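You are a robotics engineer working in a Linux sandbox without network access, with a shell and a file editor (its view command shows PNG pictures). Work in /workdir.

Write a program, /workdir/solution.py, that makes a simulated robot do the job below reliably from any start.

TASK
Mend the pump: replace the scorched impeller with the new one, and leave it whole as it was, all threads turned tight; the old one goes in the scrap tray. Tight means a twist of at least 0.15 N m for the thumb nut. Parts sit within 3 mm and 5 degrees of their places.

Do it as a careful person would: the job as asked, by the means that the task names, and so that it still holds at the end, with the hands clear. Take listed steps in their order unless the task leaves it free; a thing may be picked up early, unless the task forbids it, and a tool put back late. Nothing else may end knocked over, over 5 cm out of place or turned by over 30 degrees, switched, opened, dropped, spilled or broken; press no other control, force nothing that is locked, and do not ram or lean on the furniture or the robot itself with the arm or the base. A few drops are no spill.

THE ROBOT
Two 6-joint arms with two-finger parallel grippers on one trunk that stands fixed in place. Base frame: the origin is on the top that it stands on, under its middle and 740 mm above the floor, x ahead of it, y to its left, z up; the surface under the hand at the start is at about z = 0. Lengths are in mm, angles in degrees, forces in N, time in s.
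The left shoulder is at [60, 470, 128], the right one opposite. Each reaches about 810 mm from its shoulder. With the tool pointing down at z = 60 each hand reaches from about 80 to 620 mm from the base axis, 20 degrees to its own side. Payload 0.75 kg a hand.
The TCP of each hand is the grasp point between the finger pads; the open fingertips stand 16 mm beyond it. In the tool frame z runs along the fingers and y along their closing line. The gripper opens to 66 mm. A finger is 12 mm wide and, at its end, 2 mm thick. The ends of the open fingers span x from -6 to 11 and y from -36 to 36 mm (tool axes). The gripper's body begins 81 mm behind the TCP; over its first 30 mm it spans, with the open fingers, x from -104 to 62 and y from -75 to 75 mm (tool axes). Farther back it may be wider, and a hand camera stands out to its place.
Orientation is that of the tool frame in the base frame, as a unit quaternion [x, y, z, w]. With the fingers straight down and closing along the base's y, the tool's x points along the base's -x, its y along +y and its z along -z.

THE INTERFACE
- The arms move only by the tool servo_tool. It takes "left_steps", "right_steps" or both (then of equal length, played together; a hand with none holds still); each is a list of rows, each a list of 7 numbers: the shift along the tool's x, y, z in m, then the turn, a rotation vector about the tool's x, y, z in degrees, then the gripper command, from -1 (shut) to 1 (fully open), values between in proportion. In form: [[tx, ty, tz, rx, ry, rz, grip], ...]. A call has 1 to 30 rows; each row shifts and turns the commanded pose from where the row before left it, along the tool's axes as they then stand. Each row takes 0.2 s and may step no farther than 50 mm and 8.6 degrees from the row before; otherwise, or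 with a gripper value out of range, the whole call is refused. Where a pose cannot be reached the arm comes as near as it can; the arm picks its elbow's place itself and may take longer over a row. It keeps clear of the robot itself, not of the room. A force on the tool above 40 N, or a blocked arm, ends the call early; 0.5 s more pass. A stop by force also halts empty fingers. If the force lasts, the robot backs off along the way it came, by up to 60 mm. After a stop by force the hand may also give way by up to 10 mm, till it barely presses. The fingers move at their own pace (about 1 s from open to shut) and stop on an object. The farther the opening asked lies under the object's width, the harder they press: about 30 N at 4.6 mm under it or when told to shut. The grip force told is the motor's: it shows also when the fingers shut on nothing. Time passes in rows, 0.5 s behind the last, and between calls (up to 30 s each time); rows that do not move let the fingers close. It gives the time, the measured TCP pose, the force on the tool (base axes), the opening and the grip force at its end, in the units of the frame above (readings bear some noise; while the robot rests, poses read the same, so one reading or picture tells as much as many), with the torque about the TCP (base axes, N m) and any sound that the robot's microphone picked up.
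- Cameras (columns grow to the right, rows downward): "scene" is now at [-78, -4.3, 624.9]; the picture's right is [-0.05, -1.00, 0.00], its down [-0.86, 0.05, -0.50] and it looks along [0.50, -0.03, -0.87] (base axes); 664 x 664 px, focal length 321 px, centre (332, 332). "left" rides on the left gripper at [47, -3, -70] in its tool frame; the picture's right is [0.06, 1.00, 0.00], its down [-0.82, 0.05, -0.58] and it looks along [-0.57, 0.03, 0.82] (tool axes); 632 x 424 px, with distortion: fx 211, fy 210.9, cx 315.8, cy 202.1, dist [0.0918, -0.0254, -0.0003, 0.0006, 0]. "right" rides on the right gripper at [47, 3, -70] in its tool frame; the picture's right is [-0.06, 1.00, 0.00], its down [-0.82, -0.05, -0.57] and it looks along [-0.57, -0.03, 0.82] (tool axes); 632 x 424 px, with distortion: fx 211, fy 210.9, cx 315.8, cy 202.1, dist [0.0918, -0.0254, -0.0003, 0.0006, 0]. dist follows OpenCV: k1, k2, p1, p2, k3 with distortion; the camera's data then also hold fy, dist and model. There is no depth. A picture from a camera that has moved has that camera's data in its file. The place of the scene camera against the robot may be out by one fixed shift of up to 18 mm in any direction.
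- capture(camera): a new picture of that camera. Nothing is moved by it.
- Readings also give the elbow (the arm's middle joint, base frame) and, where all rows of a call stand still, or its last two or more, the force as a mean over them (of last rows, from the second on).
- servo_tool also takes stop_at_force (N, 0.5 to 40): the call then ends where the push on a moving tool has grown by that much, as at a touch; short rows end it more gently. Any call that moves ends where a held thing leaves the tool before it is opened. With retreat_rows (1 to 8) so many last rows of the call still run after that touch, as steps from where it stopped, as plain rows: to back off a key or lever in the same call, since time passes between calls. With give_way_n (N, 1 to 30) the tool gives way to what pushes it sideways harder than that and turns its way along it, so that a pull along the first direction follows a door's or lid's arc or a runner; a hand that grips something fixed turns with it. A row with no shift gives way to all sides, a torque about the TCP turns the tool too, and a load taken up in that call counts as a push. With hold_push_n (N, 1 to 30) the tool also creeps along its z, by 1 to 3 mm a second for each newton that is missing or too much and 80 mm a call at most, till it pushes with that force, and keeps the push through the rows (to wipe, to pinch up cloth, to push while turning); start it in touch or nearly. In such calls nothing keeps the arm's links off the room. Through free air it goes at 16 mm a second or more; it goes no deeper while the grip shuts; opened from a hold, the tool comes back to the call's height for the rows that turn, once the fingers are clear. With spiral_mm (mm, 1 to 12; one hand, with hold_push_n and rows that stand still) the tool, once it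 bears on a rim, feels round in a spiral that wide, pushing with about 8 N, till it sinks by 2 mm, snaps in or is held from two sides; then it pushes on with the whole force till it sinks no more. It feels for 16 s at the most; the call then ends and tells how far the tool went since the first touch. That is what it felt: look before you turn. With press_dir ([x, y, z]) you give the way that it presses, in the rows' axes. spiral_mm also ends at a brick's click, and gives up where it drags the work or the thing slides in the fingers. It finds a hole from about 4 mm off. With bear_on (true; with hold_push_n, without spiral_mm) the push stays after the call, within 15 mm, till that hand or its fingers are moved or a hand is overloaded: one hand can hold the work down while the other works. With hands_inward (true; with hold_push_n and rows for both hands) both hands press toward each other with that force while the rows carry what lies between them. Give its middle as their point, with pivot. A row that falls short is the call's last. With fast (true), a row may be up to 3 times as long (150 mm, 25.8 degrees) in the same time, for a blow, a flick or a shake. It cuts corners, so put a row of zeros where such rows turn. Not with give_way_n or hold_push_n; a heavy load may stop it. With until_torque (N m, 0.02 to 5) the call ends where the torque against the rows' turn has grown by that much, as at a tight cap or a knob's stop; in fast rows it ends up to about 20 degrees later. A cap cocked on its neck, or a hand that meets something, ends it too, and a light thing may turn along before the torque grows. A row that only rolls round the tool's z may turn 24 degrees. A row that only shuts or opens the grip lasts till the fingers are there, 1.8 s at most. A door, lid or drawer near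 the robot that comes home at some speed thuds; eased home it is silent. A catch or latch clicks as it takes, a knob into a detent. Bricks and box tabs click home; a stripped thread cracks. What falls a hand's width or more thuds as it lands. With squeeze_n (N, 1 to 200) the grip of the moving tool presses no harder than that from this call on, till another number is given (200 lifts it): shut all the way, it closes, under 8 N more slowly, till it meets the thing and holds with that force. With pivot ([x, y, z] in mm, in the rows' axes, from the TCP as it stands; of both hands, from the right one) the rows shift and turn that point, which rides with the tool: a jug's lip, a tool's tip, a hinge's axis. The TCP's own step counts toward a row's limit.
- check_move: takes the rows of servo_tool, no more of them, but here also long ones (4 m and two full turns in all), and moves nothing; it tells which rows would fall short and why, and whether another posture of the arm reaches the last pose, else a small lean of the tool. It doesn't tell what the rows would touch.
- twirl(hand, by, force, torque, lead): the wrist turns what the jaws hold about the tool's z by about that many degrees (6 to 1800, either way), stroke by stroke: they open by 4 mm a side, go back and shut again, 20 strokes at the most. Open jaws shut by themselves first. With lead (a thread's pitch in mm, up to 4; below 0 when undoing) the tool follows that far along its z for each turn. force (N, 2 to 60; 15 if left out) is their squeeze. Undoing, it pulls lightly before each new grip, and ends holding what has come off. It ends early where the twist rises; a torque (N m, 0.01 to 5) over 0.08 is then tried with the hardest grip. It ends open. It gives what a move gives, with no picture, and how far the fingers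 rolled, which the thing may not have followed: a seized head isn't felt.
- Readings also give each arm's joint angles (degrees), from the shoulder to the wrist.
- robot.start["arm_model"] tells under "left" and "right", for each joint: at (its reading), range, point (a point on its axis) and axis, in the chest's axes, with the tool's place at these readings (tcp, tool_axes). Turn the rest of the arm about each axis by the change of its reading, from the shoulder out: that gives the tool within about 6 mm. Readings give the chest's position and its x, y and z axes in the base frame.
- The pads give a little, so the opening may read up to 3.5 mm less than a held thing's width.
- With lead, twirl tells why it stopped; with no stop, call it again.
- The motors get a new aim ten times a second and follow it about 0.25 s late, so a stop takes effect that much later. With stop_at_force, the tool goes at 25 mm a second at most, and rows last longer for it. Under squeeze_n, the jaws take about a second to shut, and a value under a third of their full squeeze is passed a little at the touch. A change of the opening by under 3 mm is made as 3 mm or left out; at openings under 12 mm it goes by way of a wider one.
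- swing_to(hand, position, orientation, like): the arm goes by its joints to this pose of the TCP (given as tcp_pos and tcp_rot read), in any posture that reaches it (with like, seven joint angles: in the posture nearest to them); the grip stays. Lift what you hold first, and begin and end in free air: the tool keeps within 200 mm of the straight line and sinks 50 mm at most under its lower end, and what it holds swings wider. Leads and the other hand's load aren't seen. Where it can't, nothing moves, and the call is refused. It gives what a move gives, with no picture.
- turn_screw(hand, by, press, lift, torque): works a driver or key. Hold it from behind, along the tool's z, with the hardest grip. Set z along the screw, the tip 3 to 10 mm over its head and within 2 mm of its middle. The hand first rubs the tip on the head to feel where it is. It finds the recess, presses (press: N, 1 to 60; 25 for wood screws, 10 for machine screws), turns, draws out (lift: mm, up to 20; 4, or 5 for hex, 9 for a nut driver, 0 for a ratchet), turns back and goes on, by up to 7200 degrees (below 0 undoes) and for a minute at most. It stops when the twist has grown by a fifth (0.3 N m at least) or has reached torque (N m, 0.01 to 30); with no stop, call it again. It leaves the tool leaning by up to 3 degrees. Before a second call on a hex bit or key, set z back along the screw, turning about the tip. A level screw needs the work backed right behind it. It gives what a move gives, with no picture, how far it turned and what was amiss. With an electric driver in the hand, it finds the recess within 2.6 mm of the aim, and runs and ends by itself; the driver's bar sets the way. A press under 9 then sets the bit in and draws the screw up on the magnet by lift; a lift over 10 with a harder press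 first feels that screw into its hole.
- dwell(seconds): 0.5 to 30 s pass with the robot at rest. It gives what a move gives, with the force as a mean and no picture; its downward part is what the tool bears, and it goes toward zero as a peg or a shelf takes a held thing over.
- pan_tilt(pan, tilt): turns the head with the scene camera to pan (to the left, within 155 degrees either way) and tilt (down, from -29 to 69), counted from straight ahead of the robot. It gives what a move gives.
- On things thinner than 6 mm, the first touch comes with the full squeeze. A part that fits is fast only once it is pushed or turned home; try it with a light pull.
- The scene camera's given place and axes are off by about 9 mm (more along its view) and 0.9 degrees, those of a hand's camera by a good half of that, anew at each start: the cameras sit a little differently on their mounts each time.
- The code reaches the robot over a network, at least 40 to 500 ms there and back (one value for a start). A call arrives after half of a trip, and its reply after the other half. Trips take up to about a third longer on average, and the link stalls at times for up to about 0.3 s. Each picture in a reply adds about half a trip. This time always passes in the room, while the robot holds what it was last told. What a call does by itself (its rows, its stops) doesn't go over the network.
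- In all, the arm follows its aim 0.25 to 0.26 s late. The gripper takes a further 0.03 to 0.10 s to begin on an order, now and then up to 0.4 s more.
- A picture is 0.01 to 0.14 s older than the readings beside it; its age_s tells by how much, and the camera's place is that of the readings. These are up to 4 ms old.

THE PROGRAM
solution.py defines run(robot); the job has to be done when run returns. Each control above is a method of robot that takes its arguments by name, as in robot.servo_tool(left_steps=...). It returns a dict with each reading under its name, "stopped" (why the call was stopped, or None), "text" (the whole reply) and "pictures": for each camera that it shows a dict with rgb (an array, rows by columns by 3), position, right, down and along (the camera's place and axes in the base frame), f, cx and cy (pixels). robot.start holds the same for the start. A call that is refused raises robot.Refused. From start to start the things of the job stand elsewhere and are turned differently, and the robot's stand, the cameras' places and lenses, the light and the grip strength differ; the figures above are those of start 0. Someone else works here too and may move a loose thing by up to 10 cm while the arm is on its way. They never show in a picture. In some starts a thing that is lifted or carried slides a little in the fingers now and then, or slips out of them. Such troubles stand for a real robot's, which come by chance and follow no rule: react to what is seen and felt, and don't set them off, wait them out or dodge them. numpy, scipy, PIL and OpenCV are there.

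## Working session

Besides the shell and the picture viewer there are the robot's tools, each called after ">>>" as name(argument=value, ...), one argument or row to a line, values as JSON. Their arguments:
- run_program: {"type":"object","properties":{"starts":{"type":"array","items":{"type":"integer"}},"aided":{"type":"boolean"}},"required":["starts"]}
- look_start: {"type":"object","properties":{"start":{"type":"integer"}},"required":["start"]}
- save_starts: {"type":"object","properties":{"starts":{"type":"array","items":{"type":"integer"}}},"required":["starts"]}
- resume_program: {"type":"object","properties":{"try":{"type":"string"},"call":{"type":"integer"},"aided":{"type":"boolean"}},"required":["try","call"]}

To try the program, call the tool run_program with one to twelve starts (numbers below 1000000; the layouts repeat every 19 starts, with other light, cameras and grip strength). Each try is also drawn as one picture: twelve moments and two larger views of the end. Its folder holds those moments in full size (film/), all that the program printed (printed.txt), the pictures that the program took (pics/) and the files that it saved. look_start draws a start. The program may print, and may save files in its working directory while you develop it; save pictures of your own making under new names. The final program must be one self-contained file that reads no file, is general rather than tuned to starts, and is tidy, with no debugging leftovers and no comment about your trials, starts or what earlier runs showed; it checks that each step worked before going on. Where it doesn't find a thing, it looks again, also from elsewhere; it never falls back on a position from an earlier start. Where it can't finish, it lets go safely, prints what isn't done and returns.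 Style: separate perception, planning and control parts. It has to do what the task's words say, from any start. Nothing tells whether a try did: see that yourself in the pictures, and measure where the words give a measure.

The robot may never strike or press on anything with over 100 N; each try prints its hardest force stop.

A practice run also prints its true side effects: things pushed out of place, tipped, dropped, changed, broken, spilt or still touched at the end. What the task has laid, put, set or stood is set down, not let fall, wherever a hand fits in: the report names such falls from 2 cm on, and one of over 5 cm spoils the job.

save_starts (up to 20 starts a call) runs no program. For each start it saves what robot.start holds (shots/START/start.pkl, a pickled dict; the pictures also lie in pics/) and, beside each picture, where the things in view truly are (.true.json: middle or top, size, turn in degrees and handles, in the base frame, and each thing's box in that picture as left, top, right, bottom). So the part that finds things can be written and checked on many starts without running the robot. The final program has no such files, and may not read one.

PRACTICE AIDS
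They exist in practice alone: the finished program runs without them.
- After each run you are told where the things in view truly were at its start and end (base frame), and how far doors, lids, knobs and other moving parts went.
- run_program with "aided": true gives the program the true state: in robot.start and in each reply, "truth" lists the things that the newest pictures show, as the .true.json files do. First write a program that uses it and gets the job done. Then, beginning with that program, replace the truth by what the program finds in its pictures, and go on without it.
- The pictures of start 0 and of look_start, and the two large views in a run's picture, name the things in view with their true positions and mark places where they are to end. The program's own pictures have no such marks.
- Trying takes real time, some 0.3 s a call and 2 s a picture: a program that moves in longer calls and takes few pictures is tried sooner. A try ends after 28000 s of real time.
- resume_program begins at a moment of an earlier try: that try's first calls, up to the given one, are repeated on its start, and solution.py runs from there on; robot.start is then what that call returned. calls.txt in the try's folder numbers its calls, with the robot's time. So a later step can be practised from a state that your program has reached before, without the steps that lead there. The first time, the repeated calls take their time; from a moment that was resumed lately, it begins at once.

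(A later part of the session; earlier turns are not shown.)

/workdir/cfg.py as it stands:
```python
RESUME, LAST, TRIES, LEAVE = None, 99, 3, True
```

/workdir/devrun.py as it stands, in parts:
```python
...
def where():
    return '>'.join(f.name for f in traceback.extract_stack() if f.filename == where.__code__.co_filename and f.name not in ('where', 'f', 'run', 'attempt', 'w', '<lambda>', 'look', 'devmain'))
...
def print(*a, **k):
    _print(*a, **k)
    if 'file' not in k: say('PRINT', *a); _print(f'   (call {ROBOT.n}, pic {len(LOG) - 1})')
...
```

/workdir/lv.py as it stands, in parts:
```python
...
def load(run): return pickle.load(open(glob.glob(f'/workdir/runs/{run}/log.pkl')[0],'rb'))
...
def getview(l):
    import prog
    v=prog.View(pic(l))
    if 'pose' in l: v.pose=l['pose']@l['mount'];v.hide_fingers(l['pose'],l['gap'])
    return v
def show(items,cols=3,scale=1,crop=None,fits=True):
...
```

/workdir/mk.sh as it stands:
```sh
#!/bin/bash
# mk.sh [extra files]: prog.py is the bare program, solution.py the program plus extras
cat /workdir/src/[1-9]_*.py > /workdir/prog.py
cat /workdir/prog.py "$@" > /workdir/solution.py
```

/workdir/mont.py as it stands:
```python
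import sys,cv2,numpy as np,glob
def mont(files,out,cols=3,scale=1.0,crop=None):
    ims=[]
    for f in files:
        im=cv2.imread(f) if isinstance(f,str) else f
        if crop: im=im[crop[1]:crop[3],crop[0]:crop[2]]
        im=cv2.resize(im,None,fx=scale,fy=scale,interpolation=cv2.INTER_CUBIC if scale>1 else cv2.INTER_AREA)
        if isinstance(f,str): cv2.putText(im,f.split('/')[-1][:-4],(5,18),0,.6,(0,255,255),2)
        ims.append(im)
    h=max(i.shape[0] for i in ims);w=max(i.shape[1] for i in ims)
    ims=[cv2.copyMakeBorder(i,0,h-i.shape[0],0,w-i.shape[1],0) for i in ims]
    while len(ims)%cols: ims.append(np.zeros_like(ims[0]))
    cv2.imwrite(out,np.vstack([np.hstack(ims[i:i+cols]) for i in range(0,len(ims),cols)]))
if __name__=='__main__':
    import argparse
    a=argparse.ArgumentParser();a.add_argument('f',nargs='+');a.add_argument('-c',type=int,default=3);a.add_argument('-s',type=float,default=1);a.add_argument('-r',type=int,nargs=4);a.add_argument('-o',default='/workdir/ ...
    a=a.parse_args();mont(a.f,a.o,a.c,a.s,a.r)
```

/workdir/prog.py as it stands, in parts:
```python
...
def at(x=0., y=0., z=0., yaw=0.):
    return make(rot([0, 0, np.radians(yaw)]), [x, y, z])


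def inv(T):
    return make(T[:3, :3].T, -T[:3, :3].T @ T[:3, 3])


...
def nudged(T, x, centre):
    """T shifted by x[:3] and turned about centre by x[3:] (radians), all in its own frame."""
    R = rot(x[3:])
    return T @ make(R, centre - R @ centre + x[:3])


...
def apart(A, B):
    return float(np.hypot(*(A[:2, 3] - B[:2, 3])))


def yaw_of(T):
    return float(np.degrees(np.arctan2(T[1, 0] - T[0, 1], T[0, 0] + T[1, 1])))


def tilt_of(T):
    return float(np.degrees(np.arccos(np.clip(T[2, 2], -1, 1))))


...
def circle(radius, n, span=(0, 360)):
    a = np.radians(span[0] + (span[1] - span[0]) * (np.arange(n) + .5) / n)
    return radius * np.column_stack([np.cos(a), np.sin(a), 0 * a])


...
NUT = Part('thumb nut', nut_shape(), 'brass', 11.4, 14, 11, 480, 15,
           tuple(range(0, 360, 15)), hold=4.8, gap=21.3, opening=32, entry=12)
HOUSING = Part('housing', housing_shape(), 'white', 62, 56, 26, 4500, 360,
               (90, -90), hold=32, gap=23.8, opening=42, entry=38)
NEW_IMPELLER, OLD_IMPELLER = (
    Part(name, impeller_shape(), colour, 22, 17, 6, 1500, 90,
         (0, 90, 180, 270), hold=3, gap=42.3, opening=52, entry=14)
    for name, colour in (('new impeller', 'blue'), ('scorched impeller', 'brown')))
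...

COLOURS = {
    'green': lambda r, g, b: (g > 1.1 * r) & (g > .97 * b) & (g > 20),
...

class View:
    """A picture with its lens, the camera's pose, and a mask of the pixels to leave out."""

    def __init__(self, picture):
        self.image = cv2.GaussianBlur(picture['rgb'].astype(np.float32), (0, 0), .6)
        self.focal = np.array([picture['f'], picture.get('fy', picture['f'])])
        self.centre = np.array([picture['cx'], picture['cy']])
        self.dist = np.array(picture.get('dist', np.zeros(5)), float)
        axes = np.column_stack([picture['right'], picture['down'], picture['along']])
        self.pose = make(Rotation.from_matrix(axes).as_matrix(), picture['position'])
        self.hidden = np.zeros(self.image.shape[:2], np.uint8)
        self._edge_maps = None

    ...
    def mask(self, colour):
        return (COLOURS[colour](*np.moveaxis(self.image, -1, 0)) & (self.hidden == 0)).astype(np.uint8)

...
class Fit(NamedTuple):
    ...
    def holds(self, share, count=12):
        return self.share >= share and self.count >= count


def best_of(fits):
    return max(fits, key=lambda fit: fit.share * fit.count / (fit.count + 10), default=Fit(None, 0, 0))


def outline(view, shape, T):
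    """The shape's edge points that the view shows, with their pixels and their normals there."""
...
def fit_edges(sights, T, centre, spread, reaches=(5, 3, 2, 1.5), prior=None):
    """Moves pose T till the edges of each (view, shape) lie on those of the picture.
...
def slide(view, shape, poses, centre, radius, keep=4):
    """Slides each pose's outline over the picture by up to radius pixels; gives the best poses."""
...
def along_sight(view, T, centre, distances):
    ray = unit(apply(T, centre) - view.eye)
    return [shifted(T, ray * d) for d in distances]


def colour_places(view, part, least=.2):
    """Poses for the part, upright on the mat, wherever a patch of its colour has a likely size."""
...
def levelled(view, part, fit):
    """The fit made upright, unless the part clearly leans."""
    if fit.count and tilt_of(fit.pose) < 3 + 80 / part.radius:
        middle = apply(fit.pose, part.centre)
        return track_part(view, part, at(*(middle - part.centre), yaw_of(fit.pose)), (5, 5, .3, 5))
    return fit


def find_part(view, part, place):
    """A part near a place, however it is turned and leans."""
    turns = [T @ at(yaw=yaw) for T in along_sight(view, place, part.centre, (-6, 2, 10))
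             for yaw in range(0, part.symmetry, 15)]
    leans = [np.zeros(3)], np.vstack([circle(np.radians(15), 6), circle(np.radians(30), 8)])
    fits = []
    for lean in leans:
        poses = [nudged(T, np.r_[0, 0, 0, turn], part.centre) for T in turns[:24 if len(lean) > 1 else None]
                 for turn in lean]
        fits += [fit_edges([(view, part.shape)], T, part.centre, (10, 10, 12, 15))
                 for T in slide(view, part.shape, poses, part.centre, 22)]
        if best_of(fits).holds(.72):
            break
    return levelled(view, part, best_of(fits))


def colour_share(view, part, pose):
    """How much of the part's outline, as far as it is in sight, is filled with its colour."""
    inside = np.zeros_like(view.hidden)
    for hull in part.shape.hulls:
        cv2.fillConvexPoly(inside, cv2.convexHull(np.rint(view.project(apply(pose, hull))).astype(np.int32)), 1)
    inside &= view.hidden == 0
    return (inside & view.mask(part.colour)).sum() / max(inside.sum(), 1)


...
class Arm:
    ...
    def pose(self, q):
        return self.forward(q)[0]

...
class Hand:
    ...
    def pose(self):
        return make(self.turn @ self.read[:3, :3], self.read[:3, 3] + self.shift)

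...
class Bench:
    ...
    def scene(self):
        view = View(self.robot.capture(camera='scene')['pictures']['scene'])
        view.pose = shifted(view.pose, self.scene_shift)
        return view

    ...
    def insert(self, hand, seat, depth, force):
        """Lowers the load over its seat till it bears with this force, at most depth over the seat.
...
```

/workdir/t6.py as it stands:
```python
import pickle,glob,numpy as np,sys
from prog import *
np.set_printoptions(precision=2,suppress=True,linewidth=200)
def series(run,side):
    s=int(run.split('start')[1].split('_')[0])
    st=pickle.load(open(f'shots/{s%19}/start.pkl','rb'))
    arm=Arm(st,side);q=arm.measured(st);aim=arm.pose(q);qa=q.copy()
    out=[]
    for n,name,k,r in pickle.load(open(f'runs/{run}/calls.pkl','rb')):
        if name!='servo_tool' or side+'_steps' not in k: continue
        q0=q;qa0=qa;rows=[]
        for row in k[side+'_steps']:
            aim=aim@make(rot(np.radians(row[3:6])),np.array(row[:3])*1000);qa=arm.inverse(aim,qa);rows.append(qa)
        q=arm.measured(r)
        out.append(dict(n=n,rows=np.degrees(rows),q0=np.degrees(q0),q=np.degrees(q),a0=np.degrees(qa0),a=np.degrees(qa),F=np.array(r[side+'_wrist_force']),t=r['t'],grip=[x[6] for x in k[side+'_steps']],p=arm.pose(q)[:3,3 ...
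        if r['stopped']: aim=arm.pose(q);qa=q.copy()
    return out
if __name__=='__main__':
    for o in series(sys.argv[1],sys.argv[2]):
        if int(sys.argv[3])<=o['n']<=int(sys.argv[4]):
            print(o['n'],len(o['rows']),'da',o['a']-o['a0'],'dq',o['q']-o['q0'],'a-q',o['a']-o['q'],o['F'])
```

```bash
cd /workdir; cat > t9.py <<'E'
from prog import *
import lv,glob,pickle
np.set_printoptions(precision=2,suppress=True,linewidth=200)
D=pickle.load(open('col.pkl','rb'))
runs={r[-2:]:lv.load(r[5:]) for r in glob.glob('runs/021*')}
for n in ('housing','scorched impeller','scrap tray','thumb nut','new impeller'):
    print(n);seen={}
    for r,i,px in D[n]:
        seen[r]=seen.get(r,0)+1
        if seen[r]>1: continue
        v=lv.getview(runs[r][i]);m=v.image[v.mask('green')>0];t=np.median(m/m[:,1:2],0)
        c=np.median(px/px[:,1:2],0)
        print('  ',r,i,'mat',t,np.median(m[:,1]).round(),len(m),'part',c,'norm',c/t*[.72,1,.84])
for s in range(19):
    st=pickle.load(open(f'shots/{s}/start.pkl','rb'));o=[]
    for c in ('scene','left','right'):
        v=View(st['pictures'][c]);m=v.image[v.mask('green')>0];o.append(np.r_[np.median(m/m[:,1:2],0)[[0,2]],np.median(m[:,1])/100])
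    print(s,*o)
E
python t9.py
```

```text
housing
   t0 68 mat [0.76 1.   0.79] 92.0 80246 part [1.01 1.   0.91] norm [0.95 1.   0.97]
   t1 69 mat [0.73 1.   0.88] 83.0 50839 part [0.99 1.   0.99] norm [0.97 1.   0.95]
   18 68 mat [0.72 1.   0.86] 94.0 94533 part [0.97 1.   0.97] norm [0.97 1.   0.94]
   t2 68 mat [0.72 1.   0.85] 94.0 74084 part [0.96 1.   0.96] norm [0.96 1.   0.94]
   t9 70 mat [0.67 1.   0.95] 94.0 94127 part [0.91 1.   1.05] norm [0.97 1.   0.93]
scorched impeller
   t0 80 mat [0.78 1.   0.79] 90.0 79379 part [1.51 1.   0.65] norm [1.4 1.  0.7]
   t1 82 mat [0.74 1.   0.88] 75.0 50332 part [1.48 1.   0.72] norm [1.45 1.   0.69]
   18 87 mat [0.7  1.   0.88] 81.0 46961 part [1.42 1.   0.71] norm [1.46 1.   0.67]
   t2 74 mat [0.72 1.   0.85] 106.0 69739 part [1.41 1.   0.71] norm [1.41 1.   0.7 ]
   t4 82 mat [0.72 1.   0.86] 91.0 66340 part [1.5  1.   0.67] norm [1.51 1.   0.65]
   t9 85 mat [0.74 1.   0.9 ] 90.0 86838 part [1.49 1.   0.74] norm [1.45 1.   0.69]
scrap tray
   t0 78 mat [0.78 1.   0.79] 91.0 72545 part [2.58 1.   0.86] norm [2.38 1.   0.91]
   t1 74 mat [0.74 1.   0.89] 84.0 55512 part [2.46 1.   0.96] norm [2.39 1.   0.91]
   18 79 mat [0.7  1.   0.88] 75.0 69579 part [2.34 1.   0.96] norm [2.4  1.   0.91]
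   t2 73 mat [0.72 1.   0.85] 102.0 69348 part [2.63 1.   0.92] norm [2.64 1.   0.9 ]
   t4 81 mat [0.71 1.   0.86] 92.0 67292 part [2.77 1.   0.92] norm [2.79 1.   0.89]
   t9 79 mat [0.74 1.   0.9 ] 104.0 77679 part [3.   1.   0.95] norm [2.91 1.   0.88]
thumb nut
   t0 23 mat [0.78 1.   0.79] 100.0 102413 part [1.15 1.   0.47] norm [1.06 1.   0.5 ]
   t1 23 mat [0.74 1.   0.89] 74.0 78630 part [1.26 1.   0.42] norm [1.22 1.   0.39]
   18 23 mat [0.73 1.   0.86] 95.0 140234 part [1.24 1.   0.36] norm [1.22 1.   0.35]
   t2 23 mat [0.72 1.   0.85] 73.0 75837 part [1.27 1.   0.31] norm [1.28 1.   0.3 ]
   t4 23 mat [0.74 1.   0.87] 81.0 138873 part [1.29 1.   0.34] norm [1.27 1.   0.33]
   t9 23 mat [0.66 1.   0.95] 66.0 98292 part [1.16 1.   0.42] norm [1.27 1.   0.37]
new impeller
   t0 86 mat [0.77 1.   0.79] 106.0 70132 part [0.58 1.   1.5 ] norm [0.55 1.   1.59]
   t2 76 mat [0.7  1.   0.85] 62.0 71035 part [0.53 1.   1.67] norm [0.55 1.   1.66]
0 [0.75 0.8  0.93] [0.77 0.79 1.03] [0.78 0.79 1.03]
1 [0.74 0.86 0.83] [0.74 0.9  0.98] [0.74 0.89 0.9 ]
2 [0.76 0.81 0.89] [0.76 0.8  0.88] [0.72 0.85 0.92]
3 [0.77 0.81 0.88] [0.75 0.83 0.93] [0.76 0.83 1.  ]
4 [0.72 0.86 0.77] [0.73 0.87 0.76] [0.72 0.87 0.86]
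5 [0.88 0.98 0.86] [0.73 0.84 0.8 ] [0.73 0.84 0.85]
6 [0.77 0.83 1.2 ] [0.75 0.85 1.14] [0.75 0.84 1.02]
7 [0.75 0.84 0.77] [0.73 0.86 0.82] [0.74 0.81 0.75]
8 [0.77 0.83 1.12] [0.82 0.81 1.02] [0.79 0.82 0.96]
9 [0.73 0.89 0.85] [0.68 0.95 0.96] [0.74 0.9  0.85]
10 [0.69 0.89 0.85] [0.72 0.87 0.88] [0.71 0.88 0.79]
11 [0.77 0.81 1.05] [0.76 0.84 1.05] [0.76 0.82 0.88]
12 [0.75 0.82 0.8 ] [0.77 0.82 0.9 ] [0.76 0.82 0.73]
13 [0.75 0.83 1.01] [0.76 0.81 0.9 ] [0.72 0.85 1.03]
14 [0.81 0.79 0.83] [0.77 0.81 0.92] [0.76 0.81 0.71]
15 [0.73 0.86 0.88] [0.76 0.82 0.85] [0.76 0.84 0.98]
16 [0.88 1.01 0.89] [0.73 0.85 0.94] [0.75 0.82 0.91]
17 [0.73 0.86 1.04] [0.76 0.82 1.01] [0.74 0.83 1.03]
18 [0.69 0.88 0.71] [0.72 0.86 0.97] [0.7  0.88 0.68]
```

```bash
cd /workdir; python t6.py 021_start4 right 256 266;python t6.py 021_start4 right 283 291; python - <<'E'
import sys,os; os.chdir('/workdir'); sys.path.insert(0,'.')
import json,glob
for s in (0,1,2,10):
    for t in json.load(open(glob.glob(f'shots/{s}/pics/*scene.true.json')[0]))['things']:
        if 'leaflet' in t['name'] or 'board' in t['name']: print(s,{k:v for k,v in t.items() if k!='box'})
E
```

```text
256 6 da [ 0.8   3.73  1.57 -0.64 -1.99 -0.25] dq [ 0.3   1.15  1.9  -0.31 -2.11 -0.34] a-q [ 0.14  0.17  0.66  0.16 -0.48 -0.26] [-1.1 -2.5 -0.9]
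258 6 da [-0.19 -2.08  3.8   0.3  -3.89  0.38] dq [ 0.06 -0.17  3.36 -0.   -3.48 -0.03] a-q [-0.1  -1.74  1.1   0.46 -0.89  0.16] [1.3 4.8 0.5]
259 1 da [ 0.06  1.    0.07 -0.4  -0.12  0.07] dq [ 0.02 -0.03  0.79 -0.09 -0.74  0.03] a-q [-0.07 -0.71  0.37  0.16 -0.27  0.2 ] [1.6 3.3 1. ]
260 1 da [ 0.01 -0.03 -0.77  0.08  0.36  0.09] dq [ 0.01  0.05 -0.08 -0.    0.04  0.36] a-q [-0.06 -0.79 -0.32  0.24  0.04 -0.07] [-0.6 -1.6 -1.7]
261 1 da [ 0.01  0.02 -0.19  0.    0.16 -0.34] dq [-0.02 -0.03 -0.19 -0.    0.18 -0.29] a-q [-0.03 -0.75 -0.32  0.25  0.02 -0.13] [ 0.1 -2.1 -1.3]
263 1 da [-0.01  0.    0.36 -0.   -0.14  0.08] dq [ 0.01  0.02 -0.32 -0.07  0.28  0.  ] a-q [-0.06 -0.77  0.36  0.31 -0.4  -0.05] [-0.8 -4.2 -0.9]
264 1 da [-0.  0. -0.  0.  0. -0.] dq [ 0.09 -0.06 -0.13 -0.13  0.07  0.  ] a-q [-0.15 -0.71  0.49  0.44 -0.48 -0.05] [0.4 0.1 3.4]
265 5 da [ 0.11 -1.06 -2.15 -0.2   1.83 -0.19] dq [ 0.09 -0.04 -1.65 -0.06  1.43  0.01] a-q [-0.13 -1.73 -0.02  0.3  -0.07 -0.26] [1.8 2.2 0.2]
266 1 da [ 0.   -0.65  0.21  0.   -0.1   0.  ] dq [-0.02 -0.07  0.12  0.04 -0.08 -0.01] a-q [ 0.02 -0.59  0.09 -0.04 -0.02  0.01] [1.7 5.  1.8]
283 1 da [ 0.02  0.03  0.08  0.   -0.46 -0.34] dq [-0.03 -0.    0.02  0.28 -0.05 -0.25] a-q [ 0.03  0.77 -0.13  0.07 -0.37 -0.2 ] [-1.1 -2.3  0. ]
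284 1 da [-0.02  0.1  -0.06 -0.22 -0.05  0.1 ] dq [ 0.02  0.12 -0.16 -0.04  0.03 -0.08] a-q [-0.01  0.75 -0.03 -0.11 -0.45 -0.02] [-2.5 -4.5  0. ]
285 1 da [ 0.01  0.08 -0.04 -0.1   0.23  0.18] dq [ 0.01 -0.   -0.   -0.03 -0.04 -0.04] a-q [-0.01  0.83 -0.07 -0.18 -0.19  0.19] [-1.3 -2.9  0.4]
286 1 da [ 0.01  0.05  0.01 -0.07 -0.02  0.09] dq [-0.    0.17 -0.14 -0.06 -0.01  0.18] a-q [ 0.    0.71  0.08 -0.19 -0.2   0.1 ] [-2.1 -5.6 -1.1]
288 1 da [-0.01 -0.76 -0.08  0.14 -0.01 -0.11] dq [-0.04  0.12 -0.03 -0.17 -0.21  0.16] a-q [ 0.03 -0.18  0.04  0.11  0.   -0.17] [1.6 2.2 0.6]
289 1 da [-0.  0. -0.  0.  0. -0.] dq [ 0.12  0.    0.02  0.09  0.11 -0.11] a-q [-0.09 -0.18  0.02  0.02 -0.1  -0.06] [0.  1.6 1.8]
290 5 da [ 0.09 -0.93 -1.68 -0.09  1.37 -0.15] dq [ 0.02 -0.05 -1.17 -0.09  1.21 -0.01] a-q [-0.02 -1.06 -0.5   0.03  0.06 -0.19] [-0.9 -2.2 -2.3]
291 14 da [-0.    2.45 -6.88 -0.01  6.43 -0.21] dq [ 0.01  0.33 -6.66 -0.1   5.99  0.01] a-q [-0.03  1.07 -0.72  0.11  0.49 -0.42] [-2.  -6.2 -1.8]
0 {'name': 'pump job board', 'centre': [341.0, 20.0, 17.0], 'size': [740.0, 320.0, 33.0], 'yaw': -90.0, 'tilt': 0, 'foot_top_z': [0.0, 33.0]}
0 {'name': 'pump leaflet', 'centre': [611.0, -250.0, 133.0], 'size': [420.0, 193.0, 265.0], 'yaw': -90.0, 'tilt': 0, 'foot_top_z': [0.0, 265.0]}
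1 {'name': 'pump job board', 'centre': [341.0, -80.0, 17.0], 'size': [740.0, 320.0, 33.0], 'yaw': -90.0, 'tilt': 0, 'foot_top_z': [0.0, 33.0]}
1 {'name': 'pump leaflet', 'centre': [616.0, -415.0, 133.0], 'size': [420.0, 193.0, 265.0], 'yaw': -90.0, 'tilt': 0, 'foot_top_z': [0.0, 265.0]}
2 {'name': 'pump leaflet', 'centre': [611.0, -400.0, 133.0], 'size': [420.0, 193.0, 265.0], 'yaw': -90.0, 'tilt': 0, 'foot_top_z': [0.0, 265.0]}
2 {'name': 'pump job board', 'centre': [341.0, -130.0, 17.0], 'size': [740.0, 320.0, 33.0], 'yaw': -90.0, 'tilt': 0, 'foot_top_z': [0.0, 33.0]}
10 {'name': 'pump job board', 'centre': [341.0, -30.0, 17.0], 'size': [740.0, 320.0, 33.0], 'yaw': -90.0, 'tilt': 0, 'foot_top_z': [0.0, 33.0]}
10 {'name': 'pump leaflet', 'centre': [611.0, -300.0, 133.0], 'size': [420.0, 193.0, 265.0], 'yaw': -90.0, 'tilt': 0, 'foot_top_z': [0.0, 265.0]}
```

```bash
cd /workdir; cp -r src src_021; python - <<'E'
import re
def sub(path, old, new, count=1):
    s=open(path).read()
    assert s.count(old)>=1, (path, old)
    if count==1: assert s.count(old)==1, (path, old, s.count(old))
    open(path,'w').write(s.replace(old,new))
P='src/3_perception.py'
s=open(P).read()
a=s.index('COLOURS = {'); b=s.index('class View:')
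s=s[:a]+'''MAT_TINT = np.array([.75, 1, .89])      # the mat's colour in white light
COLOURS = {
    'green': lambda r, g, b: (r < .88 * g) & (b < 1.03 * g) & (g > 20),
    'blue': lambda r, g, b: (b > 1.25 * g) & (b > 1.6 * r) & (b > 30),
    'red': lambda r, g, b: (r > 1.7 * g) & (b > .8 * g) & (r > 35),
    'brown': lambda r, g, b: (r > 1.33 * g) & (r < 2.2 * g) & (b > .55 * g) & (b < .84 * g) & (r > 25),
    'brass': lambda r, g, b: (r > .98 * g) & (r < 1.45 * g) & (b < np.where(g > 200, .72, .57) * g) & (r > 25),
    'white': lambda r, g, b: (abs(b - g) < .12 * g) & (abs(r - g) < .11 * g) & (g > 100),
    'dark': lambda r, g, b: (r < 45) & (g < 45) & (b < 45),
}


def balanced(image):
    """The picture without its colour cast, which the mat gives away."""
    pixels = image[::4, ::4].reshape(-1, 3)
    r, g, b = pixels.T
    mat = pixels[(r < .85 * g) & (b < 1.03 * g) & (g > 30)]
    if len(mat) < 200:
        return image
    return image * (MAT_TINT / np.median(mat / mat[:, 1:2], 0)).astype(np.float32)


'''+s[b:]
s=s.replace("self.image = cv2.GaussianBlur(picture['rgb'].astype(np.float32), (0, 0), .6)","self.image = balanced(cv2.GaussianBlur(picture['rgb'].astype(np.float32), (0, 0), .6))")
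a=s.index('def find_part('); b=s.index('def colour_share')
s=s[:a]+'''def find_part(view, part, place):
    """A part near a place, however it is turned and leans."""
    yaws = np.arange(0, part.symmetry, 5 if part.radius > 30 else 15)
    upright_poses = [T @ at(yaw=yaw) for T in along_sight(view, place, part.centre, (-6, 2, 10)) for yaw in yaws]
    leans = np.vstack([circle(np.radians(15), 6), circle(np.radians(30), 8)])
    leaning_poses = (nudged(place @ at(yaw=yaw), np.r_[0, 0, 0, lean], part.centre) for yaw in yaws for lean in leans)
    fits = []
    for poses in (upright_poses, leaning_poses):
        fits += [fit_edges([(view, part.shape)], T, part.centre, (10, 10, 12, 15))
                 for T in slide(view, part.shape, poses, part.centre, 30, keep=6)]
        if best_of(fits).holds(.75):
            break
    return levelled(view, part, best_of(fits))


'''+s[b:]
open(P,'w').write(s)
E
./mk.sh devrun.py cfg.py; python t3.py; cat > t10.py <<'E'
from prog import *
import lv,glob,pickle,time,sys
np.set_printoptions(precision=1,suppress=True,linewidth=200)
N={'thumb nut':NUT,'housing':HOUSING,'new impeller':NEW_IMPELLER,'scorched impeller':OLD_IMPELLER}
for run in sorted(glob.glob('runs/021*')):
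    L=lv.load(run[5:])
    for i,l in enumerate(L):
        if 'pose' not in l or 'spot' not in l['where'] or 'search' in l['where']: continue
        w=l['where']
        part=NUT if '_nut' in w else HOUSING if 'housing' in w else OLD_IMPELLER if 'scrap' in w else NEW_IMPELLER
        v=lv.getview(l);t=time.time()
        tip=l['pose']
        pl=sorted(colour_places(v,part),key=lambda T:apart(T,tip))
        if not pl: print(run[5:],i,part.name,'NO BLOB');continue
        f=find_part(v,part,pl[0])
        print(run[9:],i,part.name[:7],len(pl),round(apart(pl[0],f.pose)),round(f.share,2),f.pose[:3,3],round(yaw_of(f.pose)),round(tilt_of(f.pose)),'col',round(colour_share(v,part,f.pose),2),round(time.time()-t,1),end=' || ' if i%2 else '\n')
E
python t10.py
```

```text
0 pump [-16.2  -4.5  -5.8] 0.4 0.8 mat [1.  0.4] 0.3 [157.1 354.5] [array([-2.9, -1.6, 50.1])] [array([ 0.6,  0.7, 90.2])] [3, 1, 1] 0.7
1 pump [-18.9 -10.   -3.3] 1.1 0.67 mat [ 4.2 -0.1] 0.9 [153.4 346.2] [array([ 1.5, -7.5, 24.5])] [array([ 6. ,  6.6, 90.6])] [3, 1, 1] 0.7
2 pump [-13.7 -12.8   0.9] 0.5 0.74 mat [ 4.  -1.7] 0.7 [157.3 354.8] [array([ -0.7,  -2.3, 125.6])] [array([ 3.8,  1.8, 91.3])] [5, 1, 1] 0.7
3 pump [ -1.6  -0.3 -10. ] -0.3 0.79 mat [4.9 2.6] -0.1 [155.2 350.6] [array([ 4.2,  1.7, 54.3])] [array([ 1.3,  6.2, 89.3])] [3, 2, 1] 0.7
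4 pump [-12.5   0.9  -0.1] 0.4 0.74 mat [ 5.  -0.2] -0.2 [153.9 348.4] [array([  8.3,  -0.7, 154.8])] [array([ 3. ,  4.6, 89.7])] [3, 1, 1] 0.6
5 pump [-11.5   9.   -6.2] 0.1 0.75 mat [3.8 1.1] -0.1 [154.9 352.1] [array([ 2.1, -0.8, 83.5])] [array([ 2.4,  3.1, 90.3])] [3, 1, 1] 0.7
6 pump [-16.4  11.3  -5.5] -0.4 0.86 mat [ 0.3 -0.4] -0.4 [154.9 354.6] [array([ 1. , -0.1, 64.3])] [array([-1.6,  1.4, 89.5])] [3, 1, 1] 0.7
7 pump [-7.5 13.3  9.7] 0.3 0.82 mat [5.4 0.6] 0.1 [155.5 350.3] [array([ 4.6, -1.6, 44.6])] [array([ 3.8,  3.8, 90.1])] [3, 1, 1] 0.6
8 pump [ 8.5 -0.6  2.6] -0.0 0.82 mat [-1. -3.] 0.2 [155.8 355.1] [array([ 0.1, -0.7, 14.8])] [array([-1.6, -0.7, 90.1])] [3, 1, 1] 0.7
9 pump [-7.8 19.9 -2. ] 0.5 0.79 mat [0.3 4.9] -0.4 [155.8 355.7] [array([ 2.4, -1.2, 37.8])] [array([-2.4,  2.1, 89.5])] [3, 1, 1] 0.7
10 pump [-3.5 14.8  7.9] 0.3 0.8 mat [1.7 1.7] 0.2 [156.8 354.8] [array([-0.7, -1.4, 73.7])] [array([-0.2,  1.4, 89.8])] [3, 1, 1] 0.7
11 pump [-18.5   1.6   2.8] -0.4 0.7 mat [ 2.8 -1.8] -0.5 [150.9 345. ] [array([  8. ,  -4. , 133.4])] [array([ 1.1,  6. , 89.1])] [3, 1, 1] 0.7
12 pump [-2.7  4.5 -1.2] 0.1 0.81 mat [ 0.9 -1.6] 0.3 [156.3 354.4] [array([ -1.7,  -1.7, 167.9])] [array([-0.7,  0.1, 89.8])] [3, 1, 1] 0.7
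13 pump [-11.1   7.8  -0.5] 0.7 0.81 mat [0.4 1.7] 0.1 [156.7 355.9] [array([-2.6, -0.3, 55.4])] [array([-1.6,  0.9, 89.7])] [3, 1, 1] 0.7
14 pump [-21.3   5.5  -6.4] 0.1 0.79 mat [-0.3 -0.3] -0.2 [154.1 353.3] [array([  2.7,   2. , 174. ])] [array([ 0.2,  1.2, 91.4])] [3, 1, 1] 0.7
15 pump [  9.3   1.6 -12.1] 0.9 0.76 mat [ 5.1 -3.8] 0.5 [153.7 346.5] [array([ 4.6, -9.2, 81.8])] [array([ 4.9,  2.4, 90.5])] [3, 1, 1] 0.7
16 pump [ -2.1 -12.7  -3.9] 0.9 0.79 mat [ 6.1 -1.9] 1.3 [154.3 349.2] [array([ 4.9, -2.4, 21.5])] [array([ 9.3,  2.9, 91. ])] [5, 1, 1] 0.7
17 pump [-18.3  -6.5  -2.3] 0.3 0.73 mat [ 4.6 -2. ] 0.2 [153.2 345.7] [array([ 3.1, -6.4, 20.7])] [array([ 4.3,  5.5, 90.2])] [3, 1, 1] 0.7
18 pump [  3.2 -15.3  -4.3] 0.8 0.69 mat [ 5.9 -0.3] 0.9 [153.2 345.4] [array([ 9.6, -4.6, 35.6])] [array([ 6.9,  6.8, 91. ])] [3, 1, 1] 0.6
start0 23 thumb n 3 1 0.89 [409.2  87.9  12.5] 74 0 col 0.8 0.1 || start0 42 thumb n 2 3 0.86 [329.3 157.8  12. ] 7 0 col 0.65 0.1
start0 61 thumb n 1 1 0.79 [398.3 159.3  12.8] 46 0 col 0.84 0.1 || start0 68 housing 1 8 0.82 [359.9 257.3  11.8] 30 1 col 0.71 1.0
start0 79 scorche 1 0 0.89 [ 280.3 -199.1   15.3] 90 0 col 0.85 0.2 || start0 80 scorche 1 0 0.84 [ 280.2 -199.1   15.3] 90 0 col 0.86 0.2
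start0 85 scorche 1 0 0.87 [ 285.6 -199.    15.5] -179 0 col 0.87 0.2 || start0 86 new imp 1 1 0.93 [230.8 234.4  11.5] 113 0 col 0.99 0.2
start0 87 new imp 1 1 0.95 [230.5 234.1  11.6] 113 0 col 0.99 0.2 || start0 110 housing 1 8 0.83 [360.4 257.9  12. ] 30 1 col 0.73 1.0
start0 140 thumb n 4 1 0.85 [409.4  89.   12.4] 74 0 col 0.79 0.1
start0 169 thumb n 2 0 0.96 [329.7 156.1  11.2] 23 0 col 0.81 0.1 || start0 201 thumb n 1 0 0.93 [398.2 158.3  10.8] 27 0 col 0.81 0.1 || start1 23 thumb n 2 1 0.9 [424.5 -60.   11.2] 103 0 col 0.85 0.1 || start1 42 thumb n 1 0 0.96 [ 396.1 -159.9   10.5] 100 0 col 0.84 0.1
start1 61 thumb n 3 1 0.93 [ 388.4 -229.4   10.4] 158 0 col 0.86 0.1 || start1 68 housing 3 8 0.69 [ 423.5 -338.6   10.7] -30 1 col 0.85 1.0
start1 69 housing 3 8 0.74 [ 425.1 -337.6   10.9] -29 1 col 0.86 1.0 || start1 75 scorche 1 0 0.79 [ 277.4 -281.6   14.2] -179 0 col 0.92 0.2 || start1 76 scorche 1 0 0.82 [ 277.5 -281.3   14.3] 91 0 col 0.94 0.4
start1 84 scorche 1 1 0.42 [ 275.8 -282.9   13.6] -174 0 col 0.82 0.4
start1 92 scorche 1 1 0.8 [ 275.9 -281.9   16.1] -179 0 col 0.86 0.4
start1 95 scorche 2 1 0.84 [ 277.4 -282.4   14. ] -179 0 col 0.61 0.2 || start18 23 thumb n 1 1 0.93 [390.2 115.5  11.1] 16 0 col 0.8 0.1 || start18 42 thumb n 2 1 0.82 [340.9 155.6  11.7] 24 0 col 0.82 0.1
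start18 61 thumb n 4 1 0.83 [429.9  36.4  11.9] 156 0 col 0.81 0.1 || start18 68 housing 2 8 0.85 [388.  258.1  10.9] 31 1 col 0.66 1.0
start18 81 scorche 2 1 0.67 [ 282.8 -197.3   16.9] 89 0 col 0.84 0.4 || start18 82 scorche 2 1 0.68 [ 282.6 -197.2   17.9] 179 0 col 0.83 0.4
start2 23 thumb n 1 1 0.97 [ 428.  -104.    11.1] 98 0 col 0.83 0.1 || start2 42 thumb n 2 1 0.96 [385.7 -24.1  11. ] 65 0 col 0.8 0.1
start2 61 thumb n 3 0 0.96 [ 387.2 -234.6   10.5] 5 0 col 0.82 0.1 || start2 68 housing 1 8 0.63 [297.6  32.   14.9] -1 5 col 0.89 4.6
start2 74 scorche 1 0 0.87 [ 280.7 -342.    13.5] -179 0 col 0.96 0.2
start2 75 new imp 1 1 0.89 [190.5  82.3  13. ] 70 0 col 0.95 0.3 || start2 76 new imp 1 2 0.91 [190.6  82.1  13.2] 160 0 col 0.94 0.2
start2 77 new imp 1 1 0.92 [190.8  82.3  12.9] 160 0 col 0.89 0.2 || start4 23 thumb n 1 0 0.92 [329.8 160.5   9.9] 35 0 col 0.81 0.1 || start4 42 thumb n 2 7 0.81 [408.3  82.8   7.9] 73 25 col 0.94 0.2
start4 61 thumb n 2 7 0.86 [253.9 198.2   7.4] 50 24 col 0.91 0.2 || start4 68 housing 2 9 0.58 [392.4 259.4  10.6] 29 0 col 0.67 4.5
start4 69 housing 2 8 0.62 [393.5 258.1  12.1] 29 0 col 0.74 4.7 || start4 82 scorche 1 1 0.75 [ 275.2 -189.5   13.4] -180 0 col 0.85 0.2
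start4 83 scorche 1 0 0.82 [ 275.4 -189.4   14.2] 180 0 col 0.87 0.2 || start4 89 scorche 2 2 0.75 [ 275.2 -190.    14. ] 180 0 col 0.54 0.2 || start4 95 scorche 2 3 0.85 [ 272.  -190.8   15.5] -179 0 col 0.62 0.2 || start4 101 scorche 1 3 0.74 [ 275.  -189.4   14.2] 180 0 col 0.82 0.2 || start4 107 scorche 1 0 0.76 [ 275.1 -189.5   14.4] -180 0 col 0.85 0.2 || start4 113 scorche 2 1 0.89 [ 273.5 -191.1   15.8] -179 0 col 0.6 0.2 || start4 119 scorche 1 3 0.72 [ 274.7 -189.3   14. ] 180 0 col 0.82 0.3 || start4 122 scorche 1 0 0.74 [ 275.6 -189.8   14.1] 180 0 col 0.86 0.2
start9 23 thumb n 1 1 0.89 [383.5 126.9  10.9] 111 0 col 0.79 0.1 || start9 43 thumb n 1 1 0.89 [312.7 165.5  11.5] 101 0 col 0.83 0.1 || start9 62 thumb n 2 2 0.78 [421.7  55.2  13.1] 92 0 col 0.78 0.1
start9 63 thumb n 2 3 0.93 [420.8  50.9  10.7] 58 14 col 0.92 0.1 || start9 70 housing 1 8 0.76 [376.6 263.6  10.9] 30 1 col 0.69 0.9
start9 80 scorche 1 1 0.84 [ 276.8 -198.    13.2] 180 0 col 0.82 0.1
start9 81 scorche 1 1 0.8 [ 276.5 -199.7   16.5] 179 0 col 0.79 0.2 || 
```

```bash
cd /workdir; python lv.py 021_start4 42 61 68 021_start9 63 021_start1 68 84 -c 3 -s 2 -r 200 0 440 220 -n
```

```text
(no output)
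```

View /workdir/v/a.png

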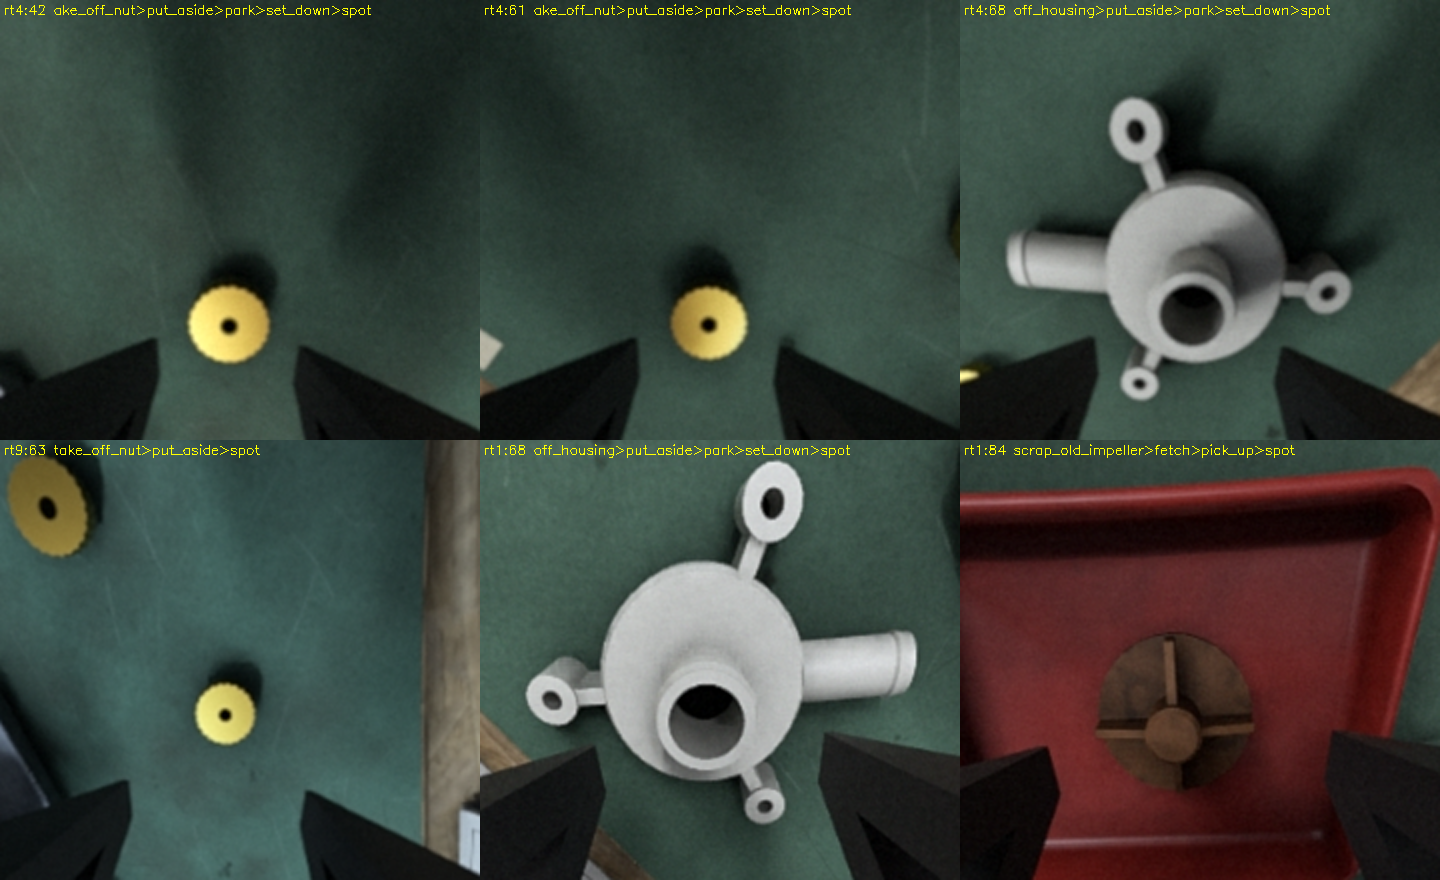

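```bash
cd /workdir; python - <<'E'
P='src/3_perception.py'
s=open(P).read()
a=s.index('def find_part('); b=s.index('def colour_share')
s=s[:a]+'''def find_part(view, part, place):
    """A part near a place, however it is turned. It is taken to lean only if that fits clearly better."""
    def best_fit(poses, tilt):
        return best_of(fit_edges([(view, part.shape)], T, part.centre, (10, 10, tilt, 15), (6, 5, 4, 3, 2, 1.5))
                       for T in slide(view, part.shape, poses, part.centre, 30, keep=6))

    turns = [at(yaw=yaw) for yaw in range(0, part.symmetry, 5 if part.radius > 30 else 15)]
    places = along_sight(view, place, part.centre, (-6, 2, 10))
    standing = best_fit([T @ turn for T in places for turn in turns], 1)
    if not standing.count or standing.holds(.82):
        return levelled(view, part, standing)
    if part.radius > 30:
        turns = [at(yaw=yaw_of(inv(place) @ standing.pose) + yaw) for yaw in (-4, 0, 4, 115, -115)]
    leans = np.vstack([circle(np.radians(angle), n) for angle, n in ((8, 6), (16, 8), (28, 10))])
    leaning = best_fit([nudged(T @ turn, np.r_[0, 0, 0, lean], part.centre)
                        for T in places[:2] for turn in turns for lean in leans], 12)
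    return levelled(view, part, leaning if leaning.count > 1.15 * standing.count else standing)


'''+s[b:]
open(P,'w').write(s)
E
./mk.sh devrun.py cfg.py; python t10.py | tr '|' '\n' | grep -v '^ *$' | awk '{print}' | cut -c1-90 | awk '($6<0.8 && $3!="thumb" && $3!="new") || ($3=="thumb" && $7<0.8) || $(NF-3)>2'; cat > t11.py <<'E'
from prog import *
import pickle,json,glob,time
np.set_printoptions(precision=1,suppress=True,linewidth=170)
for s in range(19):
    st=pickle.load(open(f'shots/{s}/start.pkl','rb'));v=View(st['pictures']['left'])
    tr={t['name']:t for t in json.load(open(glob.glob(f'shots/{s}/pics/*scene.true.json')[0]))['things']}['new impeller']
    pl=colour_places(v,NEW_IMPELLER)
    pl=[p for p in pl if apart(p,at(*tr['centre']))<60]
    if pl:
        f=find_part(v,NEW_IMPELLER,pl[0]);print(s,round(f.share,2),f.count,round(tilt_of(f.pose)),'true',tr['tilt'],round(colour_share(v,NEW_IMPELLER,f.pose),2),end=' | ')
E
python t11.py
```

```text
start0 61 thumb n 1 1 0.79 [398.3 159.3  12.9] 46 0 col 0.83 0.3 
 start1 68 housing 3 8 0.68 [ 423.5 -338.6   10.7] -30 1 col 0.85 0.8
start1 69 housing 3 8 0.75 [ 425.1 -337.6   10.9] -29 1 col 0.86 0.9 
start1 84 scorche 1 1 0.56 [ 275.9 -281.7   16.4] 173 0 col 0.83 0.6
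start1 92 scorche 1 0 0.57 [ 276.9 -282.    14. ] 172 0 col 0.88 0.6
start18 81 scorche 2 1 0.68 [ 282.2 -197.2   18.3] 89 0 col 0.83 0.7 
 start18 82 scorche 2 2 0.63 [ 282.2 -195.6   25.2] -180 12 col 0.74 0.6
 start2 68 housing 1 8 0.89 [296.5  30.2  17.9] -1 9 col 0.88 2.1
 start4 42 thumb n 2 1 0.69 [408.4  91.   12.8] 75 0 col 0.86 0.3
start4 61 thumb n 2 0 0.72 [260.  202.1  11.2] 48 0 col 0.82 0.3 
 start4 68 housing 2 9 0.58 [392.4 259.4  10.7] 29 0 col 0.67 2.2
start4 69 housing 2 8 0.61 [393.5 258.1  12.1] 29 0 col 0.74 2.0 
 start4 82 scorche 1 1 0.75 [ 275.2 -189.5   13.4] -180 0 col 0.85 0.6
 start4 89 scorche 2 2 0.75 [ 275.2 -190.    14. ] 180 0 col 0.54 0.6 
 start4 101 scorche 1 3 0.75 [ 275.  -189.4   14.1] 180 0 col 0.82 0.6 
 start4 107 scorche 1 0 0.75 [ 275.1 -189.5   14.2] -180 0 col 0.85 0.7 
 start4 119 scorche 1 3 0.72 [ 274.7 -189.3   13.9] 180 0 col 0.82 0.7 
 start4 122 scorche 1 0 0.75 [ 275.6 -189.7   14. ] 180 0 col 0.86 0.7
 start9 62 thumb n 2 2 0.79 [421.7  55.2  13.1] 92 0 col 0.78 0.3
start9 63 thumb n 2 1 0.74 [422.2  55.1  14.4] 58 0 col 0.86 0.3 
 start9 70 housing 1 8 0.75 [376.6 263.6  10.9] 30 1 col 0.69 2.0
0 0.9 104 0 true 0 0.98 | 1 1.0 35 0 true 0 0.98 | 5 1.0 26 0 true 0 0.97 | 13 0.88 100 0 true 0 0.98 | 17 0.89 102 0 true 0 0.98 | 
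```

```bash
cd /workdir; python - <<'E'
P='src/3_perception.py'
s=open(P).read()
a=s.index('    turns = [at(yaw=yaw) for yaw in range(0, part.symmetry'); b=s.index('def colour_share')
s=s[:a]+'''    places = along_sight(view, place, part.centre, (-6, 2, 10))
    standing = best_fit([T @ at(yaw=yaw) for T in places for yaw in range(0, part.symmetry, 6)], 1)
    if not standing.count or standing.holds(.82):
        return levelled(view, part, standing)
    turns = [at(yaw=yaw_of(inv(place) @ standing.pose) + yaw) for yaw in (-12, -6, 0, 6, 12)]
    leans = np.vstack([circle(np.radians(angle), n) for angle, n in ((8, 6), (16, 8), (28, 10))])
    leaning = best_fit([nudged(T @ turn, np.r_[0, 0, 0, lean], part.centre)
                        for T in places[:2] for turn in turns for lean in leans], 12)
    return levelled(view, part, leaning if leaning.count > 1.15 * standing.count else standing)


'''+s[b:]
open(P,'w').write(s)
E
./mk.sh devrun.py cfg.py; python t10.py | tr '|' '\n' | grep -v '^ *$' | cut -c1-90 | awk '($6<0.72 && $3!="thumb" && $3!="new") || ($3=="thumb" && $7<0.72) || $(NF-3)>2'
cat > t12.py <<'E'
from prog import *
import lv
items=[]
for run,i,part in (('021_start4',68,HOUSING),('021_start1',68,HOUSING),('021_start18',82,OLD_IMPELLER)):
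    l=lv.load(run)[i];v=lv.getview(l)
    pl=sorted(colour_places(v,part),key=lambda T:apart(T,l['pose']))
    f=find_part(v,part,pl[0]);l['fits']=[dict(pix=outline(v,part.shape,f.pose)[1],share=f.share)];items.append((run,l))
lv.show(items,3,2.6,(210,0,430,220))
E
python t12.py
```

```text
 start1 68 housing 3 8 0.7 [ 423.5 -338.6   10.7] -30 1 col 0.85 0.9
start18 81 scorche 2 1 0.69 [ 282.2 -197.2   18.2] 89 0 col 0.83 0.7 
 start18 82 scorche 2 0 0.71 [ 283.8 -197.3   15.2] 179 0 col 0.86 0.7
 start2 68 housing 1 8 0.89 [296.5  30.2  17.9] -1 9 col 0.88 2.0
 start4 42 thumb n 2 1 0.69 [408.4  91.   12.9] 87 0 col 0.86 0.5
 start4 68 housing 2 9 0.58 [392.5 259.4  10.6] 29 0 col 0.67 2.0
start4 69 housing 2 8 0.61 [393.4 258.1  12.2] 29 0 col 0.74 2.0 
```

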